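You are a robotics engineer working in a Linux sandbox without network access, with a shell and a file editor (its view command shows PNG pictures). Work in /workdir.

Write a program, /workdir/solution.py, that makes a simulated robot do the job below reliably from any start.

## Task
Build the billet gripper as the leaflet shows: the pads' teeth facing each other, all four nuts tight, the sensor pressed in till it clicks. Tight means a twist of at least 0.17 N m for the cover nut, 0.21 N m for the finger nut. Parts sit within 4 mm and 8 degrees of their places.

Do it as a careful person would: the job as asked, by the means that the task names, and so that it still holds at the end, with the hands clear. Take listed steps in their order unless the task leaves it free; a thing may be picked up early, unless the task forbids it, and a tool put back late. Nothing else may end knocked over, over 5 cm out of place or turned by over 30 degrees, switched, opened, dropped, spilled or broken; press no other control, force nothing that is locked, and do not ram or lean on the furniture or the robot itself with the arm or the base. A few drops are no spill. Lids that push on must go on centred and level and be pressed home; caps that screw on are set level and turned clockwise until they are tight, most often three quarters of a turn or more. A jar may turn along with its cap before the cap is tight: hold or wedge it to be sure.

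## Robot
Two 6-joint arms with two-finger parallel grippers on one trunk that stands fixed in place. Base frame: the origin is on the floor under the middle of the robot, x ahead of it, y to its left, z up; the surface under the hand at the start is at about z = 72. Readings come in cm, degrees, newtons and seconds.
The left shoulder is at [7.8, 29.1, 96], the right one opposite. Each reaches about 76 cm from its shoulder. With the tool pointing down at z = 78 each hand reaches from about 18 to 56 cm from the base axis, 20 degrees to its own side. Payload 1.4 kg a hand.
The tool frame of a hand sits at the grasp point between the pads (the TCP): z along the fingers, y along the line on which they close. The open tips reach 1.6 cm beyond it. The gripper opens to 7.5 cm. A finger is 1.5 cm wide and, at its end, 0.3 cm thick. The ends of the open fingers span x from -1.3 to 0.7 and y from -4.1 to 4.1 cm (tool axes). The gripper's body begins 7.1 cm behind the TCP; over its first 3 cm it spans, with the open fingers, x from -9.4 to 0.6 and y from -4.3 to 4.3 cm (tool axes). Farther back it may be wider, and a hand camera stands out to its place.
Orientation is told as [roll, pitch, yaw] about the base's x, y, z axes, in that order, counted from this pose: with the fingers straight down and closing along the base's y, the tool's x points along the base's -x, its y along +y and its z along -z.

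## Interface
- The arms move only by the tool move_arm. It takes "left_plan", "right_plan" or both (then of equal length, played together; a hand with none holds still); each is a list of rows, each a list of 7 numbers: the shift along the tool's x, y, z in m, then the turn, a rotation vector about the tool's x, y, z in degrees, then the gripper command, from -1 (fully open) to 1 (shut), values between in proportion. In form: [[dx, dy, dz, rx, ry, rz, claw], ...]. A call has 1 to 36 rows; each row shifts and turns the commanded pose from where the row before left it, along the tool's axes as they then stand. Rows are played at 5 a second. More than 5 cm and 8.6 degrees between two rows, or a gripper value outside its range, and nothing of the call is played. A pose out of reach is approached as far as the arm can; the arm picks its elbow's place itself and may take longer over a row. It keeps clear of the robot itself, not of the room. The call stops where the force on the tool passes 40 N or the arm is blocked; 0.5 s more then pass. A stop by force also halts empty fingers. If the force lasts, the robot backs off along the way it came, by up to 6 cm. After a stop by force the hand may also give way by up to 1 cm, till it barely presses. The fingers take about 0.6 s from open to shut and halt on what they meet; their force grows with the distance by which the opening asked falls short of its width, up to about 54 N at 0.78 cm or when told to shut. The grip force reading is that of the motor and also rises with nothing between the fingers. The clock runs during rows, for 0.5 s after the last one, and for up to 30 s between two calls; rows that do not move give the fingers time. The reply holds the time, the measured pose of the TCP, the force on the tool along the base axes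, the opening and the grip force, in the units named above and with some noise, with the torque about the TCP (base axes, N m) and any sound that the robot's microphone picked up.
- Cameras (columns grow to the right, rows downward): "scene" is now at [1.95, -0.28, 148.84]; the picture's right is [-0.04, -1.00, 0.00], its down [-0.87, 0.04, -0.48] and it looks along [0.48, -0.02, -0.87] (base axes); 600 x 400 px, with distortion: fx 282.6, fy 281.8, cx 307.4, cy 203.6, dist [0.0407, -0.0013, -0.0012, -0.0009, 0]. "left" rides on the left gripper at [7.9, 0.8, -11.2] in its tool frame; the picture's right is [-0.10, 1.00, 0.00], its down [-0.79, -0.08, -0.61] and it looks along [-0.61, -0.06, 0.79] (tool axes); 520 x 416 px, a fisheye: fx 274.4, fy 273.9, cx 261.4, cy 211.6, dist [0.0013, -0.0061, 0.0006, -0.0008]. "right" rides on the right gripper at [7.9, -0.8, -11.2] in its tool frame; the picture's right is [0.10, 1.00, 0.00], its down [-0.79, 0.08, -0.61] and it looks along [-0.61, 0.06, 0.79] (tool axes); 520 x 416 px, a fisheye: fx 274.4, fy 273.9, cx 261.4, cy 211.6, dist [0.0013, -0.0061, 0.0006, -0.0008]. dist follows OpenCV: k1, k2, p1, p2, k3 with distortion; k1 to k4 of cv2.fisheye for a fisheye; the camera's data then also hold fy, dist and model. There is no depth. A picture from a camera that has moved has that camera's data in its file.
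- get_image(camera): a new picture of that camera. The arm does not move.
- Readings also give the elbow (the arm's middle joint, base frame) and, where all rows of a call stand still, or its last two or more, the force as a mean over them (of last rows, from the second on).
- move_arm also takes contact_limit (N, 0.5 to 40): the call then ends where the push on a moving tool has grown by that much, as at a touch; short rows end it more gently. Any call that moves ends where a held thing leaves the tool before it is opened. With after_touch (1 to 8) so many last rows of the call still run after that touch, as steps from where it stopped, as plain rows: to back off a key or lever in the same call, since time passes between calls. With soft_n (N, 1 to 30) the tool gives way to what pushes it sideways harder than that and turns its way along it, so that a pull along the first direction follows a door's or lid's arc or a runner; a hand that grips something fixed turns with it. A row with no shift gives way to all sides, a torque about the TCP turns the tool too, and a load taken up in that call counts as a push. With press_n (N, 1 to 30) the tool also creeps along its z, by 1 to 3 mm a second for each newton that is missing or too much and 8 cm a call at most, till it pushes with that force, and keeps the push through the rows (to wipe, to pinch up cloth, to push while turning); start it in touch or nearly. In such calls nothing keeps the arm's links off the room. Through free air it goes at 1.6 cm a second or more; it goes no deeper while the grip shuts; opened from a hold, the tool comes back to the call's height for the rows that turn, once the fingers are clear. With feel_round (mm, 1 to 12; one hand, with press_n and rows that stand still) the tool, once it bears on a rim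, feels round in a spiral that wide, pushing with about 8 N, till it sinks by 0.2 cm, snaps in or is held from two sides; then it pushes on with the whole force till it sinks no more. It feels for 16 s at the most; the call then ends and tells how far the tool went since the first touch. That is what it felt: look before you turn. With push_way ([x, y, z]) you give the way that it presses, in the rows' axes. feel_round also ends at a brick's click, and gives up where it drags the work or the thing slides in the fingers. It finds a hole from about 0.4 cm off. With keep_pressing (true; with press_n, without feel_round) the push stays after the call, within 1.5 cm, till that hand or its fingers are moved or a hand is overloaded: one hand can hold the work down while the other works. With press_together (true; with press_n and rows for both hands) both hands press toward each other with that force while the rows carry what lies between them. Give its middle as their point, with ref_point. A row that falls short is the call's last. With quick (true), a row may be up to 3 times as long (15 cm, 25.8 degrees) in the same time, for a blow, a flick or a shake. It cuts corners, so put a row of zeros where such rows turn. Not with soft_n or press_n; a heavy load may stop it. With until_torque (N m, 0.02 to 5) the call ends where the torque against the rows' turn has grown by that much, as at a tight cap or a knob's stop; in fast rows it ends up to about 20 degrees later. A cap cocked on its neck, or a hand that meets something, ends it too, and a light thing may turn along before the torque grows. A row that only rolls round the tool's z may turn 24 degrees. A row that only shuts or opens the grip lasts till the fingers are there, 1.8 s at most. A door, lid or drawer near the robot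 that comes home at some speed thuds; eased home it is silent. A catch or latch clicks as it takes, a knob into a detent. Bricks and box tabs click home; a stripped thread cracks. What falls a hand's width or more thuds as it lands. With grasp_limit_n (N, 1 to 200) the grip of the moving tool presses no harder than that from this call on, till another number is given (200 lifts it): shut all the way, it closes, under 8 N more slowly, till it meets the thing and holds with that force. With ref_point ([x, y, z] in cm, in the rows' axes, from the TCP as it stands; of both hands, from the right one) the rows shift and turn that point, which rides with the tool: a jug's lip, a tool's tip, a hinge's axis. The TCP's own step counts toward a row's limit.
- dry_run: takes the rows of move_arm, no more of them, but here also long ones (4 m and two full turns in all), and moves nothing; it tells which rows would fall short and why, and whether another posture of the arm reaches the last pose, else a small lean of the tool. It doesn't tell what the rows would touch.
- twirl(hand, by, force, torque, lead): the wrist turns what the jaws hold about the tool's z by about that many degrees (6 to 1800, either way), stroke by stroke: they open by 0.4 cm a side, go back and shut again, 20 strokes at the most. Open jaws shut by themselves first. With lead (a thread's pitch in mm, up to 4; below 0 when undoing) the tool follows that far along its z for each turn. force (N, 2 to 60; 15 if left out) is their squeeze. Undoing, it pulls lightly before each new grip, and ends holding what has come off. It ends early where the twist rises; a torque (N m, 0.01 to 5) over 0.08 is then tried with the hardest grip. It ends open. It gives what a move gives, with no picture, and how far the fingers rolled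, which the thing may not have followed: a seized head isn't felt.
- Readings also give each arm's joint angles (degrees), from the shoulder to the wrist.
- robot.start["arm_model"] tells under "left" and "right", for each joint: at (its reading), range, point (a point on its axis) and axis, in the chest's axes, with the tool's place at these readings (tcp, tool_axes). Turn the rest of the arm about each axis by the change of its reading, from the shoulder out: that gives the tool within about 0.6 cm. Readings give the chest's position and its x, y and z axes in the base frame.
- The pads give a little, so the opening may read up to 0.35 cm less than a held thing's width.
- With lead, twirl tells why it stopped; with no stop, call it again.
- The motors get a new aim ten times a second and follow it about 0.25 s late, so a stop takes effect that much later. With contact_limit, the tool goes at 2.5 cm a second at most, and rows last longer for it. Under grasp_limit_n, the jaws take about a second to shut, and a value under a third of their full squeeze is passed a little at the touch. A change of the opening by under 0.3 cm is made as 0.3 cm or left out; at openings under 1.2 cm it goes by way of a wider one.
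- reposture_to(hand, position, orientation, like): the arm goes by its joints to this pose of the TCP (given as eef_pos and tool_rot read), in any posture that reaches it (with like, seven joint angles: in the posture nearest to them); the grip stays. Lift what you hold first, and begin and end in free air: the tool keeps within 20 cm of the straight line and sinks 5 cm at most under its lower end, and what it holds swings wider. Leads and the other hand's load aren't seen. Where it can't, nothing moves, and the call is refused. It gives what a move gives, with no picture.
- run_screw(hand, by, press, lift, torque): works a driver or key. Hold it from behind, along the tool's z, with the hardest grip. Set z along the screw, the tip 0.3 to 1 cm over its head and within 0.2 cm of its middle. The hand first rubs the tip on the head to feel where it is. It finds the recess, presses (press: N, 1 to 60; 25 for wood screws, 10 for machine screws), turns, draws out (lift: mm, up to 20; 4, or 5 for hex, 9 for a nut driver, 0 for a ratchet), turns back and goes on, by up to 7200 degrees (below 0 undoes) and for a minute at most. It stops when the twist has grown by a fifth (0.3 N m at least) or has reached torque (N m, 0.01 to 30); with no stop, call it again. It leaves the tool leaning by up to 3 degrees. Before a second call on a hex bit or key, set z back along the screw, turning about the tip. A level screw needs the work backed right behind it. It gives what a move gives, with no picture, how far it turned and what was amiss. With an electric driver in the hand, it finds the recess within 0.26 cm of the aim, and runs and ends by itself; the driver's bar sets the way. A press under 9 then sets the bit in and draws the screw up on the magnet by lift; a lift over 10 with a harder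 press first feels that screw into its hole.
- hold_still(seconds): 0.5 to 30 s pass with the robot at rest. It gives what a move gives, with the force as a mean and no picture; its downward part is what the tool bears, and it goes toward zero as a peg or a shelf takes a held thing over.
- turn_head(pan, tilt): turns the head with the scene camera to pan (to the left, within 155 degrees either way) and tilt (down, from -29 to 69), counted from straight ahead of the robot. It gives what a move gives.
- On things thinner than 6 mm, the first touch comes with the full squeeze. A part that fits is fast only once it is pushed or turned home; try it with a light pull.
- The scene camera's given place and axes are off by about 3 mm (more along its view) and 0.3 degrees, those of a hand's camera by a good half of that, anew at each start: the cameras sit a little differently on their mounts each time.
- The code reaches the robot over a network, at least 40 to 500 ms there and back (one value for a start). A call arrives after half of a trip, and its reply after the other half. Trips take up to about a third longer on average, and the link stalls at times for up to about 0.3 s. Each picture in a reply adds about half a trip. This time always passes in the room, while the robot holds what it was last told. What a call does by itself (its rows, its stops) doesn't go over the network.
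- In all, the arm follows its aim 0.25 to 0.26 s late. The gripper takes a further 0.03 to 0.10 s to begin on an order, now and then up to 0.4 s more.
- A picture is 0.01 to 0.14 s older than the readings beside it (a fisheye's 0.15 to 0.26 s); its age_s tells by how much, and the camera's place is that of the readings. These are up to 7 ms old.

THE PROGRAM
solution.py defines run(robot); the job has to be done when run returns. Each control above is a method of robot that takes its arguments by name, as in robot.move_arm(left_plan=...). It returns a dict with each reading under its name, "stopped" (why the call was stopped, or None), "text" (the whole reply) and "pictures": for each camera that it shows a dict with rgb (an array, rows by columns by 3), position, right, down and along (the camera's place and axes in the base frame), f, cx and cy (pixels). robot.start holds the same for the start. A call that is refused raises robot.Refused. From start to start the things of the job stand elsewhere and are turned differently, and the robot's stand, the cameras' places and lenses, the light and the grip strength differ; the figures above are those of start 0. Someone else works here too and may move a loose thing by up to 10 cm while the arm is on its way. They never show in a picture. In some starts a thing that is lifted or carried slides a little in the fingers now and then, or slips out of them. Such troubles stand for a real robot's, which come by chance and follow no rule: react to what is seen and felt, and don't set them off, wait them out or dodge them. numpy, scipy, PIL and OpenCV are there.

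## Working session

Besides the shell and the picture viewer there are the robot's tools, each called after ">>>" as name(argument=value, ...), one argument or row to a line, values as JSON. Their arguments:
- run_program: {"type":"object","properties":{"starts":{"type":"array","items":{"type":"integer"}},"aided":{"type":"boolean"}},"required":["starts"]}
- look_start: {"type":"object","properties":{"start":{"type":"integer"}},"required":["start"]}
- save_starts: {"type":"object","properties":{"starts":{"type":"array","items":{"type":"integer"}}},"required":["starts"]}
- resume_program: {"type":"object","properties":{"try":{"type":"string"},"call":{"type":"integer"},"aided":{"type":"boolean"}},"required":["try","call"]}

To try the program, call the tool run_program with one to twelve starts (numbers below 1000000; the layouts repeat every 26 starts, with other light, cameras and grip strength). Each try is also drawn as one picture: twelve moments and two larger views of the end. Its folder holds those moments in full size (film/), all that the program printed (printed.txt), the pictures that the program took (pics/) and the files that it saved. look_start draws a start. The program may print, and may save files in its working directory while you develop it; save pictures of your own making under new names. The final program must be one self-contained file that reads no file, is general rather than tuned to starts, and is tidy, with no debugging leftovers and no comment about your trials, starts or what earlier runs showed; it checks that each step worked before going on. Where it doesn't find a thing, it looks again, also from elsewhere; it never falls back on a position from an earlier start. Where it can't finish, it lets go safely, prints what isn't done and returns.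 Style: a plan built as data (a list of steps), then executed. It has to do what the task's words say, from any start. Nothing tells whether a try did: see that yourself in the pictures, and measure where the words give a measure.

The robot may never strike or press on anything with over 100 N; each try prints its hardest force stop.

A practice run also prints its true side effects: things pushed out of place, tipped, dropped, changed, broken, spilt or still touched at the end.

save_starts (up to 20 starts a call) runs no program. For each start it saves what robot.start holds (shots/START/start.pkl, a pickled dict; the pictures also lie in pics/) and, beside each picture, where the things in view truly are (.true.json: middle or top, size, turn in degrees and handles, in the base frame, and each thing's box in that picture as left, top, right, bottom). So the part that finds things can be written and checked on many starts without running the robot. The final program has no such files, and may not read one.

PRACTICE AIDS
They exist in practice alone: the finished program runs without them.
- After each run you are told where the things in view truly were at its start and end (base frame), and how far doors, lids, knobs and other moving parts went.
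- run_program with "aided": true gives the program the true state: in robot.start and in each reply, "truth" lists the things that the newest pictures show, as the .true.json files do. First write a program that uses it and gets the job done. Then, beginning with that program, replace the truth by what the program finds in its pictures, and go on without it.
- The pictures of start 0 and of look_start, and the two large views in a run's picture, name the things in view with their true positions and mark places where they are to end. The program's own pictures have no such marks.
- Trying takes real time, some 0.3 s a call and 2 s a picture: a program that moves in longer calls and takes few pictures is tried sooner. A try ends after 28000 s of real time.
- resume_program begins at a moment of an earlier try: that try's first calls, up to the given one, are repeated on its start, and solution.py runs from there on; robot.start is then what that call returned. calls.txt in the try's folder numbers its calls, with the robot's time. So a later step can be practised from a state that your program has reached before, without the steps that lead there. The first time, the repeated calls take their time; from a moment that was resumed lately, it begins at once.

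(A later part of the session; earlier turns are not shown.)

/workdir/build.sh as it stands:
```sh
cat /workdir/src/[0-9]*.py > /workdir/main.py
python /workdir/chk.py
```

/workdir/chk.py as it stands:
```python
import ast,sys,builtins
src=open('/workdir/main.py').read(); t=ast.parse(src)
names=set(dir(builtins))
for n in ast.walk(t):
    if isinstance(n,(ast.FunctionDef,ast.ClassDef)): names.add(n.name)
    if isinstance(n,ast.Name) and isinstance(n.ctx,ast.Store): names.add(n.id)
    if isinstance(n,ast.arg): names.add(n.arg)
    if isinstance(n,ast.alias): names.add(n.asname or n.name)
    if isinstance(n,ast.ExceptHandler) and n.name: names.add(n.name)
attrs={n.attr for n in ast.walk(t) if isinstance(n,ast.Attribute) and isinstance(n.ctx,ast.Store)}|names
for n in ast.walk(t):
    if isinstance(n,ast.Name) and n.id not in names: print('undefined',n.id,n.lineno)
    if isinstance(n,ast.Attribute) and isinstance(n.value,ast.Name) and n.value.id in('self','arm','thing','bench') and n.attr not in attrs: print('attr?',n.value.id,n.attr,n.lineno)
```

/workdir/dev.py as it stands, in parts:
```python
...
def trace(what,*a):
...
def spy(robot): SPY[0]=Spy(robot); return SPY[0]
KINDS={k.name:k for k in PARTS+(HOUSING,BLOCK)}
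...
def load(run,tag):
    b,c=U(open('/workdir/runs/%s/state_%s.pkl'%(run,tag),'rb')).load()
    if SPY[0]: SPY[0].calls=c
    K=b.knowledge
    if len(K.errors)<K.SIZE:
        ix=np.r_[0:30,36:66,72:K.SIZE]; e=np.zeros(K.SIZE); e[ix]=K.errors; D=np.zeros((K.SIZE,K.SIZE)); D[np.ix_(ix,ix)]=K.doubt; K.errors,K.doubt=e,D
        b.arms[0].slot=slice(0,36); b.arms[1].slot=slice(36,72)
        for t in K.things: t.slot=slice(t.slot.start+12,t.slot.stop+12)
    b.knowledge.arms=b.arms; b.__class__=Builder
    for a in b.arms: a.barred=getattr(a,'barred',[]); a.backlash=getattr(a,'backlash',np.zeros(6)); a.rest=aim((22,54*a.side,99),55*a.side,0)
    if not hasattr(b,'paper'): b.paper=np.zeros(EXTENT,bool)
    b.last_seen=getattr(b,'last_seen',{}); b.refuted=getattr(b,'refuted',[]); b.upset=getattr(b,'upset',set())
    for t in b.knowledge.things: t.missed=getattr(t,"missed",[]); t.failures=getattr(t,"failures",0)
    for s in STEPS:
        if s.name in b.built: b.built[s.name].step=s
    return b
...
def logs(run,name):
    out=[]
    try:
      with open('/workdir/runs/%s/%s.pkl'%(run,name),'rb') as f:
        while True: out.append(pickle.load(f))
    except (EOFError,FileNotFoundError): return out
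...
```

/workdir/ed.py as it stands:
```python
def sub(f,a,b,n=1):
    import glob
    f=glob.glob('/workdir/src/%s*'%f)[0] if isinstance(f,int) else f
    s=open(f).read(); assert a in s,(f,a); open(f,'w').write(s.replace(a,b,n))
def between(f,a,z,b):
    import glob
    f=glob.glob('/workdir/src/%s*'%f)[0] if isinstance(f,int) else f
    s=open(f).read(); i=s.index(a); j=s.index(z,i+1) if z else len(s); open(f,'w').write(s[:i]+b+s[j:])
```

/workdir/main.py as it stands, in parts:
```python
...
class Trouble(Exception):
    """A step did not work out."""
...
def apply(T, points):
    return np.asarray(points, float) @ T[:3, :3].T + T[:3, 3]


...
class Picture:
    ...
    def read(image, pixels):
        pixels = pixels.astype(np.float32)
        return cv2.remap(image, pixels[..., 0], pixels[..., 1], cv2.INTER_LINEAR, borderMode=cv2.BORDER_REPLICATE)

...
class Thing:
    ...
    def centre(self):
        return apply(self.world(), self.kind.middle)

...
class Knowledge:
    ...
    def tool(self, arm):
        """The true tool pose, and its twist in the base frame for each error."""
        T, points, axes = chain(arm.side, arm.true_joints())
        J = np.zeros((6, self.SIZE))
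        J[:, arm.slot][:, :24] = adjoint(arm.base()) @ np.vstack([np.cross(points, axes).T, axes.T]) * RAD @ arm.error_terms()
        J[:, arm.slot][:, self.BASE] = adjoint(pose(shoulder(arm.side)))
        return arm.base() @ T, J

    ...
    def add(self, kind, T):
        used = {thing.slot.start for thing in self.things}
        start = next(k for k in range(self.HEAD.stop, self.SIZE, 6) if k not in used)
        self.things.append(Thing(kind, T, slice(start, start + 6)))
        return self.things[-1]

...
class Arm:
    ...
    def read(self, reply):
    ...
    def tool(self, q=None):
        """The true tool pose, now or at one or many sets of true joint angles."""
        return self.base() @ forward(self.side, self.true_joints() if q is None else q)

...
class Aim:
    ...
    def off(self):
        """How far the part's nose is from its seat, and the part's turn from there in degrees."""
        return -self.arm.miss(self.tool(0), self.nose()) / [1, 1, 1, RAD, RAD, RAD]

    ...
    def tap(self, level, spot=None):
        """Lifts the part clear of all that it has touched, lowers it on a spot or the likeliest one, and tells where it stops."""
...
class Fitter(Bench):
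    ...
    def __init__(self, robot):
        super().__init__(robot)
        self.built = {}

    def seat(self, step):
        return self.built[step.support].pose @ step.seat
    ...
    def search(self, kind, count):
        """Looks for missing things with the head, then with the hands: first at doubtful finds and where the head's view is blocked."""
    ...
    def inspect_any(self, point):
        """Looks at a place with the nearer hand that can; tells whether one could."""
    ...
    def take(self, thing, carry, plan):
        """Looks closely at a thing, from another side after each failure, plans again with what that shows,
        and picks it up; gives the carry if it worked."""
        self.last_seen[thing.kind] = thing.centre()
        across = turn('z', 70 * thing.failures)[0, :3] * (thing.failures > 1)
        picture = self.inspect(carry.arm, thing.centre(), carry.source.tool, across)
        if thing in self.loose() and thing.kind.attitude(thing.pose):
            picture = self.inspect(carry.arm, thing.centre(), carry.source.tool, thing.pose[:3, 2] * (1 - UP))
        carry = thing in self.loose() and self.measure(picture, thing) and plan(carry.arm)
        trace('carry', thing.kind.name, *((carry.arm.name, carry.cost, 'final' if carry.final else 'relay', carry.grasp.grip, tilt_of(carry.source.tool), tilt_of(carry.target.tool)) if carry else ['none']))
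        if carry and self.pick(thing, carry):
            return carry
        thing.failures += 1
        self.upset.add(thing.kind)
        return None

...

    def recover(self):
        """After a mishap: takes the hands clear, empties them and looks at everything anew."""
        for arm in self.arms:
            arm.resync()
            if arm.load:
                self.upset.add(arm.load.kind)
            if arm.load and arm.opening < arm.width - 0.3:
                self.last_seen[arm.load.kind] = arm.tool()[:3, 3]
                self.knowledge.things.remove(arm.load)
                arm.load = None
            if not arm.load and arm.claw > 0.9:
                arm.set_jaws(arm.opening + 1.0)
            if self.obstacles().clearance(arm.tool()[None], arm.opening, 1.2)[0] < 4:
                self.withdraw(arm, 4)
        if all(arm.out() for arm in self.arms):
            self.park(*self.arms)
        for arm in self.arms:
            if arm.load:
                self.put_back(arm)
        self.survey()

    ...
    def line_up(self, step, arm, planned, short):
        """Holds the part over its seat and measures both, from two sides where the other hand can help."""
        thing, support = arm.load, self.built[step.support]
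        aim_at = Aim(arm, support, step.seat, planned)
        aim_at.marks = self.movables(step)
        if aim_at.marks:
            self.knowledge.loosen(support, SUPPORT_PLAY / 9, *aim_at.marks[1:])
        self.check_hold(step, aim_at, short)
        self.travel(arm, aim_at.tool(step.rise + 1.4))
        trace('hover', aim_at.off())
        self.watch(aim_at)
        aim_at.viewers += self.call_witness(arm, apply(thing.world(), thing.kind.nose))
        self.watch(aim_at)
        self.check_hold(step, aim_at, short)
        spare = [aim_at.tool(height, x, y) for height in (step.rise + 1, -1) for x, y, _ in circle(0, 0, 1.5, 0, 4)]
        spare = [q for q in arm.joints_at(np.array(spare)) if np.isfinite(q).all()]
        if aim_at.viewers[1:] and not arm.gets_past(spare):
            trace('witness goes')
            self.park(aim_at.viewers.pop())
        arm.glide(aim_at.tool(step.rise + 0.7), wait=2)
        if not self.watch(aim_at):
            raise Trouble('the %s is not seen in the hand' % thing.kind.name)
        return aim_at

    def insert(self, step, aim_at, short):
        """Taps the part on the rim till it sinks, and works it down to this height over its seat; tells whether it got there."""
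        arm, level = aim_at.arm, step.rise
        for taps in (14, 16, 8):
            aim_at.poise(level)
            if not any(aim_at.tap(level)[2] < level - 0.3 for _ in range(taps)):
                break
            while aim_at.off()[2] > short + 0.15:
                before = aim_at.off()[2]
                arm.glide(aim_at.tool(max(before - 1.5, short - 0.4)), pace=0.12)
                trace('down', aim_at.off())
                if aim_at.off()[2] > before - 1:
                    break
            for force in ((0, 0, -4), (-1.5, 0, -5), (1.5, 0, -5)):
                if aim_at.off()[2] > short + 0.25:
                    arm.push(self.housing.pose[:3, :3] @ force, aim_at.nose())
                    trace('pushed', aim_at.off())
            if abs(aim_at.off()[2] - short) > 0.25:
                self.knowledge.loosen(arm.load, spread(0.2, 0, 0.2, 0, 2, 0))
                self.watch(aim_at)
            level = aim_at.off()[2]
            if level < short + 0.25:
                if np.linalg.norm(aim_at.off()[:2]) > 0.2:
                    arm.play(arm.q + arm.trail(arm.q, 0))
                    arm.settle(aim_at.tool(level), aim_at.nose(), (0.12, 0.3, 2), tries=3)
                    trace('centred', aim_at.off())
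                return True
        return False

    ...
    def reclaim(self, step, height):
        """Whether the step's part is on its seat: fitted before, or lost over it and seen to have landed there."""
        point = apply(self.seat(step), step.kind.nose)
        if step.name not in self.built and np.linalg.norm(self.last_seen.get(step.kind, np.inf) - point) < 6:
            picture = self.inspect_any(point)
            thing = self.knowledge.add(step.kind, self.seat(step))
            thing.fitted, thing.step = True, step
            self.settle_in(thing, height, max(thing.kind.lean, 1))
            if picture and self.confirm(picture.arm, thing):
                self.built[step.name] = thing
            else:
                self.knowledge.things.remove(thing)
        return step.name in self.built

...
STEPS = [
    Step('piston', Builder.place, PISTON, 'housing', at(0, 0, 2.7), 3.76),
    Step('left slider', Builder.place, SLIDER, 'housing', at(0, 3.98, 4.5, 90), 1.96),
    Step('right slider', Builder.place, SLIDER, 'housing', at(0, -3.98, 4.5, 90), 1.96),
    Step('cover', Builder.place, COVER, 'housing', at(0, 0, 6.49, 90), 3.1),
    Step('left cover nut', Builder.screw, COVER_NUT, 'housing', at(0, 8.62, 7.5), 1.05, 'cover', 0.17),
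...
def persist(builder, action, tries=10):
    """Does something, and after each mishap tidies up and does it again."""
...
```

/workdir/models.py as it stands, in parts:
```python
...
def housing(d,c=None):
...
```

```bash
cd /workdir; cat > e1.py <<'EOF'
from ed import *
sub(7,"""        self.built = {}

    def seat""","""        self.built, self.lost = {}, []

    def seat""")
sub(7,"""                self.last_seen[arm.load.kind] = arm.tool()[:3, 3]
                self.knowledge.things.remove(arm.load)
                arm.load = None
""","""                self.lose(arm.load)
                arm.load = None
""")
sub(7,"""    def recover(self):""",'''    def lose(self, thing):
        """Forgets a thing that is not where it should be, and notes where to look for it."""
        self.last_seen[thing.kind] = thing.centre()
        self.lost.append((thing.kind, thing.centre()))
        self.upset.add(thing.kind)
        self.knowledge.things.remove(thing)

    def recover(self):''')
sub(7,"""            self.last_seen[thing.kind] = thing.centre()
            self.upset.add(thing.kind)
            self.knowledge.things.remove(self.built.pop(step.name))
""","""            self.lose(self.built.pop(step.name))
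""")
sub(7,"""        point = apply(self.seat(step), step.kind.nose)
        if step.name not in self.built and np.linalg.norm(self.last_seen.get(step.kind, np.inf) - point) < 6:
            picture = self.inspect_any(point)
""","""        point = apply(self.seat(step), step.kind.middle)
        if step.name not in self.built and any(kind is step.kind and np.linalg.norm((place - point)[:2]) < 7 for kind, place in self.lost):
            picture = self.inspect_any(point)
""")
sub(7,"""        trace('hover', aim_at.off())
""","""        trace('hover', aim_at.off())
        if aim_at.off()[2] > step.rise + 2.7:
            raise Trouble('something is in the way of the %s' % step.name)
""")
sub(7,"""            if not any(aim_at.tap(level)[2] < level - 0.3 for _ in range(taps)):
""","""            if not any(aim_at.tap(level)[2] < level - 0.3 for _ in range(taps)) or np.linalg.norm(aim_at.off()[:2]) > 1.2:
""")
sub('dev.py',"b.last_seen=getattr(b,'last_seen',{});","b.lost=getattr(b,'lost',[]); b.last_seen=getattr(b,'last_seen',{});")
EOF
python e1.py; sh build.sh; sed -n 1,20p src/4_*; grep -n "^11[5-9]\|^12[0-9]" runs/080_start127/calls.txt | head -20 | tr '\n' ' '
cat > solution.py <<'EOF'
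import sys; sys.path.insert(0,"/workdir")
from dev import *
def run(robot):
    robot=spy(robot); QUIET.update(KINDS); QUIET.discard('slider'); b=load('080_start127','t116'); b.recover()
    print(b.lost, b.reclaim(STEPS[1],0))
EOF
```

```text
# ---------------------------------------------------------------- what is known

class Thing:
    """One thing. While a hand holds it, its pose is counted in that hand's tool frame."""

    def __init__(self, kind, T, slot):
        self.kind, self.pose, self.slot, self.missed, self.failures = kind, T, slot, [], 0
        self.holder, self.fitted, self.verified, self.score, self.step = None, False, False, 1.0, None

    def world(self):
        return self.pose if self.holder is None else self.holder.tool() @ self.pose

    def centre(self):
        return apply(self.world(), self.kind.middle)

    def credit(self):
        """How well it matched when last seen; a close look counts for more."""
        return self.score + 0.06 * self.verified

115:115 247.6 s dry_run 116:116 251.1 s move_arm 117:117 252.2 s reposture_to 118:118 253.8 s move_arm 119:119 256.1 s move_arm 120:120 257.2 s reposture_to 121:121 257.7 s dry_run 122:122 258.1 s dry_run 123:123 258.5 s dry_run 124:124 258.9 s dry_run 125:125 259.3 s dry_run 126:126 259.8 s dry_run 127:127 260.2 s dry_run 128:128 260.6 s dry_run 129:129 261.0 s dry_run 1150:1150 2052.4 s get_image 1151:1151 2060.7 s move_arm 1152:1152 2061.3 s get_image 1153:1153 2063.1 s move_arm 1154:1154 2064.7 s move_arm 
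```

>>> resume_program(
  try="080_start127",
  call=116,
  aided=true,
)

```text
start 127: the program ran to its end; ended at 298 s after 35 calls; force stops 0; side effects: none; picture: runs/081_start127/film.png
truly, at the start (base frame, cm): wedge piston middle [61.5, 0.7, 75.4], turned 125.0 degrees; cover plate middle [55.0, 48.0, 72.5], turned 76.0 degrees; jaw slider middle [34.9, -18.6, 74.8], turned -48.0 degrees; gripper finger middle [42.4, 47.5, 72.8], turned -127.0 degrees; toothed pad middle [54.4, -18.5, 72.8], turned -29.0 degrees; jaw slider middle [58.0, -5.6, 74.8], turned 41.0 degrees; gripper finger middle [36.5, 26.7, 72.8], turned 70.0 degrees; toothed pad middle [52.7, -29.3, 72.8], turned 36.0 degrees; cover nut middle [41.4, 5.5, 72.7], turned 30.0 degrees; finger nut middle [46.3, -3.3, 72.7], turned -111.0 degrees; cover nut middle [38.9, -7.8, 72.7], turned 88.0 degrees; finger nut middle [52.1, -11.1, 72.7], turned -87.0 degrees; jaw sensor middle [41.1, -23.6, 72.8], turned 165.0 degrees; short billet middle [39.8, -42.5, 73.6], turned -87.0 degrees; short billet middle [39.8, -51.0, 73.6], turned -94.0 degrees; short billet middle [52.8, -42.5, 73.6], turned 88.0 degrees
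truly, at the end (base frame, cm): wedge piston middle [50.9, 13.9, 78.2], turned 140.0 degrees; cover plate middle [55.0, 48.0, 72.5], turned 76.0 degrees; jaw slider middle [50.8, 17.6, 79.4], turned -91.0 degrees; gripper finger middle [42.4, 47.5, 72.8], turned -127.0 degrees; toothed pad middle [54.4, -18.5, 72.8], turned -29.0 degrees; jaw slider middle [58.0, -5.6, 74.8], turned 41.0 degrees; gripper finger middle [36.5, 26.7, 72.8], turned 70.0 degrees; toothed pad middle [52.7, -29.3, 72.8], turned 36.0 degrees; cover nut middle [41.4, 5.5, 72.7], turned 30.0 degrees; finger nut middle [46.3, -3.3, 72.7], turned -111.0 degrees; cover nut middle [38.9, -7.8, 72.7], turned 88.0 degrees; finger nut middle [52.1, -11.1, 72.7], turned -87.0 degrees; jaw sensor middle [41.1, -23.6, 72.8], turned 165.0 degrees; leaflet middle [77.4, 26.3, 85.3], turned -80.0 degrees; short billet middle [39.8, -51.0, 73.6], turned -94.0 degrees; short billet middle [39.8, -42.5, 73.6], turned -87.0 degrees
   #121 dry_run: ['every row is in reach']
   #122 dry_run: ['every row is in reach']
   #123 dry_run: ['every row is in reach']
   #124 dry_run: ['every row is in reach']
   #127 dry_run: ['every row is in reach']
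   #129 dry_run: ['every row is in reach']
   #138 dry_run: ['every row is in reach']
   #139 dry_run: ['every row is in reach']
   #140 dry_run: ['every row is in reach']
   #141 dry_run: ['every row is in reach']
   #142 dry_run: ['every row is in reach']
   #143 dry_run: ['every row is in reach']
  #151 l sees slider q0.60 n94 blur 1.9 surprise 4.8
[(<main.Kind object at 0x7efd161e95b0>, array([50.64, 17.92, 81.65]))] True
```

```bash
cd /workdir; cat > solution.py <<'EOF'
import sys; sys.path.insert(0,"/workdir")
from dev import *
def run(robot):
    keep=sys.stdout; sys.stdout=open('log.txt','w',buffering=1)
    robot=spy(robot); QUIET.update(KINDS); b=load('080_start127','t116'); b.recover()
    for i in range(1,4):
        persist(b,lambda:STEPS[i].action(b,STEPS[i]),2); trace('done',b,i+1)
    sys.stdout=keep
EOF
```

```text
(no output)
```

>>> resume_program(
  try="080_start127",
  call=116,
  aided=true,
)

```text
start 127: the program crashed; ended at 288 s after 31 calls; force stops 0; side effects: bg slider0 is still touched; picture: runs/082_start127/film.png
truly, at the start (base frame, cm): wedge piston middle [61.5, 0.7, 75.4], turned 125.0 degrees; cover plate middle [55.0, 48.0, 72.5], turned 76.0 degrees; jaw slider middle [34.9, -18.6, 74.8], turned -48.0 degrees; gripper finger middle [42.4, 47.5, 72.8], turned -127.0 degrees; toothed pad middle [54.4, -18.5, 72.8], turned -29.0 degrees; jaw slider middle [58.0, -5.6, 74.8], turned 41.0 degrees; gripper finger middle [36.5, 26.7, 72.8], turned 70.0 degrees; toothed pad middle [52.7, -29.3, 72.8], turned 36.0 degrees; cover nut middle [41.4, 5.5, 72.7], turned 30.0 degrees; finger nut middle [46.3, -3.3, 72.7], turned -111.0 degrees; cover nut middle [38.9, -7.8, 72.7], turned 88.0 degrees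; finger nut middle [52.1, -11.1, 72.7], turned -87.0 degrees; jaw sensor middle [41.1, -23.6, 72.8], turned 165.0 degrees; short billet middle [39.8, -42.5, 73.6], turned -87.0 degrees; short billet middle [39.8, -51.0, 73.6], turned -94.0 degrees; short billet middle [52.8, -42.5, 73.6], turned 88.0 degrees
truly, at the end (base frame, cm): wedge piston middle [50.9, 14.0, 78.2], turned 140.0 degrees; cover plate middle [55.0, 48.0, 72.5], turned 76.0 degrees; jaw slider middle [32.1, 53.1, 77.3], turned 40.0 degrees; gripper finger middle [42.4, 47.5, 72.8], turned -127.0 degrees; toothed pad middle [54.4, -18.5, 72.8], turned -29.0 degrees; jaw slider middle [58.0, -5.6, 74.8], turned 41.0 degrees; gripper finger middle [36.5, 26.7, 72.8], turned 70.0 degrees; toothed pad middle [52.7, -29.3, 72.8], turned 36.0 degrees; cover nut middle [41.4, 5.5, 72.7], turned 30.0 degrees; finger nut middle [46.3, -3.3, 72.7], turned -111.0 degrees; cover nut middle [38.9, -7.8, 72.7], turned 88.0 degrees; finger nut middle [52.1, -11.1, 72.7], turned -87.0 degrees; jaw sensor middle [41.1, -23.6, 72.8], turned 165.0 degrees; short billet middle [39.8, -51.0, 73.6], turned -94.0 degrees; short billet middle [39.8, -42.5, 73.6], turned -87.0 degrees; short billet middle [52.8, -51.0, 73.6], turned -92.0 degrees
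Traceback (most recent call last):
  File "solution.py", line 5, in run
    robot=spy(robot); QUIET.update(KINDS); b=load('080_start127','t116'); b.recover()
                                                                          ~~~~~~~~~^^
  File "/workdir/main.py", line 2236, in recover
    self.put_back(arm)
    ~~~~~~~~~~~~~^^^^^
  File "/workdir/main.py", line 2209, in put_back
    return self.set_down(arm, min(options, key=lambda option: option[0])[1])
           ~~~~~~~~~~~~~^^^^^^^^^^^^^^^^^^^^^^^^^^^^^^^^^^^^^^^^^^^^^^^^^^^^
  File "/workdir/main.py", line 2091, in set_down
    self.check_load(arm)
    ~~~~~~~~~~~~~~~^^^^^
  File "/workdir/main.py", line 2074, in check_load
    raise Trouble('the %s has slipped out of the hand' % thing.kind.name)
main.Trouble: the slider has slipped out of the hand
```

```bash
cd /workdir; grep -v dry_run runs/082_start127/log.txt | cut -c1-150 | tail -40
```

```text
(no output)
```

```bash
cd /workdir; cat > t54.py <<'EOF'
from dev import *
import glob,re
for f in sorted(glob.glob('runs/07[2-9]_*/log.txt')+glob.glob('runs/080_*/log.txt')):
    r=f.split('/')[1]; L=open(f).read().split('\n'); P=None
    for i,l in enumerate(L):
        if l.startswith('Trouble') and ('left the tool' in l or 'slipped' in l):
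            c=int(re.search(r'saved t(\d+)',L[i+1])[1]); P=P or logs(r,'play'); b=load(r,'t%d'%c)
            a=[a for a in b.arms if a.load]
            if not a: continue
            a=a[0]; nxt=[p['opening'] for p in P if p['arm']==a.name and p['c']>c][:1]
            print(r[4:],c,'left' if 'left the tool' in l else 'SLIP',a.load.kind.name,a.width,a.opening,nxt,'z %.1f'%a.load.centre()[2],'d %.0f'%np.linalg.norm((a.load.centre()-b.housing.centre())[:2]))
EOF
python t54.py
```

```text
start58 926 left pad 2.93 0.0 [1.01] z 75.3 d 26
start69 275 left cover nut 2.25 0.0 [0.99] z 78.4 d 11
start70 268 left cover nut 2.26 0.0 [1.0] z 75.0 d 22
start61 118 left slider 0.67 0.0 [1.01] z 78.7 d 14
start61 762 left finger 2.74 0.0 [1.01] z 76.8 d 22
start73 180 left slider 2.75 0.66 [1.66] z 77.2 d 27
start73 198 left slider 2.75 0.66 [1.66] z 77.6 d 27
start73 1176 left pad 2.95 0.0 [1.0] z 82.7 d 15
start75 112 SLIP slider 2.12 1.52 [2.52] z 85.1 d 3
start77 733 left finger 2.72 0.0 [0.99] z 75.1 d 22
start78 229 left cover 5.56 0.0 [1.01] z 76.3 d 26
start78 826 left finger nut 3.04 0.0 [1.01] z 76.4 d 24
start82 53 left finger 2.12 0.0 [1.01] z 75.3 d 23
start82 78 left finger 2.74 0.0 [1.01] z 79.7 d 22
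start89 59 left piston 1.1 0.0 [0.99] z 82.5 d 14
start89 161 left slider 2.75 0.66 [1.65] z 77.7 d 18
start89 308 left cover nut 2.24 0.0 [0.99] z 81.8 d 11
start89 1101 left pad 2.95 0.0 [0.99] z 79.1 d 19
start95 889 left pad 2.93 0.0 [0.99] z 79.2 d 12
start97 160 left slider 2.73 0.0 [1.01] z 78.0 d 35
start103 1082 left pad 2.94 0.0 [1.01] z 81.4 d 13
start103 1178 left sensor 1.26 0.0 [1.01] z 78.7 d 18
start107 1661 left finger 2.73 0.0 [1.0] z 75.1 d 26
start107 1902 left finger nut 3.08 0.0 [1.0] z 75.0 d 32
start110 279 left cover nut 2.23 0.0 [1.01] z 76.1 d 19
start111 63 left piston 1.09 0.0 [0.99] z 83.2 d 11
start111 195 left slider 2.75 0.65 [1.67] z 77.8 d 22
start122 77 left finger nut 3.06 0.0 [1.0] z 75.2 d 7
start122 912 left finger 2.73 0.0 [1.0] z 81.3 d 19
start122 1452 left pad 2.95 0.0 [1.0] z 76.7 d 19
start123 888 left pad 2.92 0.0 [0.99] z 74.9 d 29
start124 630 left finger 2.74 0.0 [0.99] z 77.4 d 19
start125 590 left finger 2.72 0.0 [1.0] z 76.7 d 27
start125 653 left finger 2.12 0.0 [1.0] z 75.9 d 35
start127 116 SLIP slider 2.13 1.57 [2.58] z 81.8 d 4
start127 1038 SLIP slider 2.77 1.51 [2.52] z 77.6 d 43
start127 1170 left slider 2.77 0.0 [1.01] z 80.7 d 11
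```

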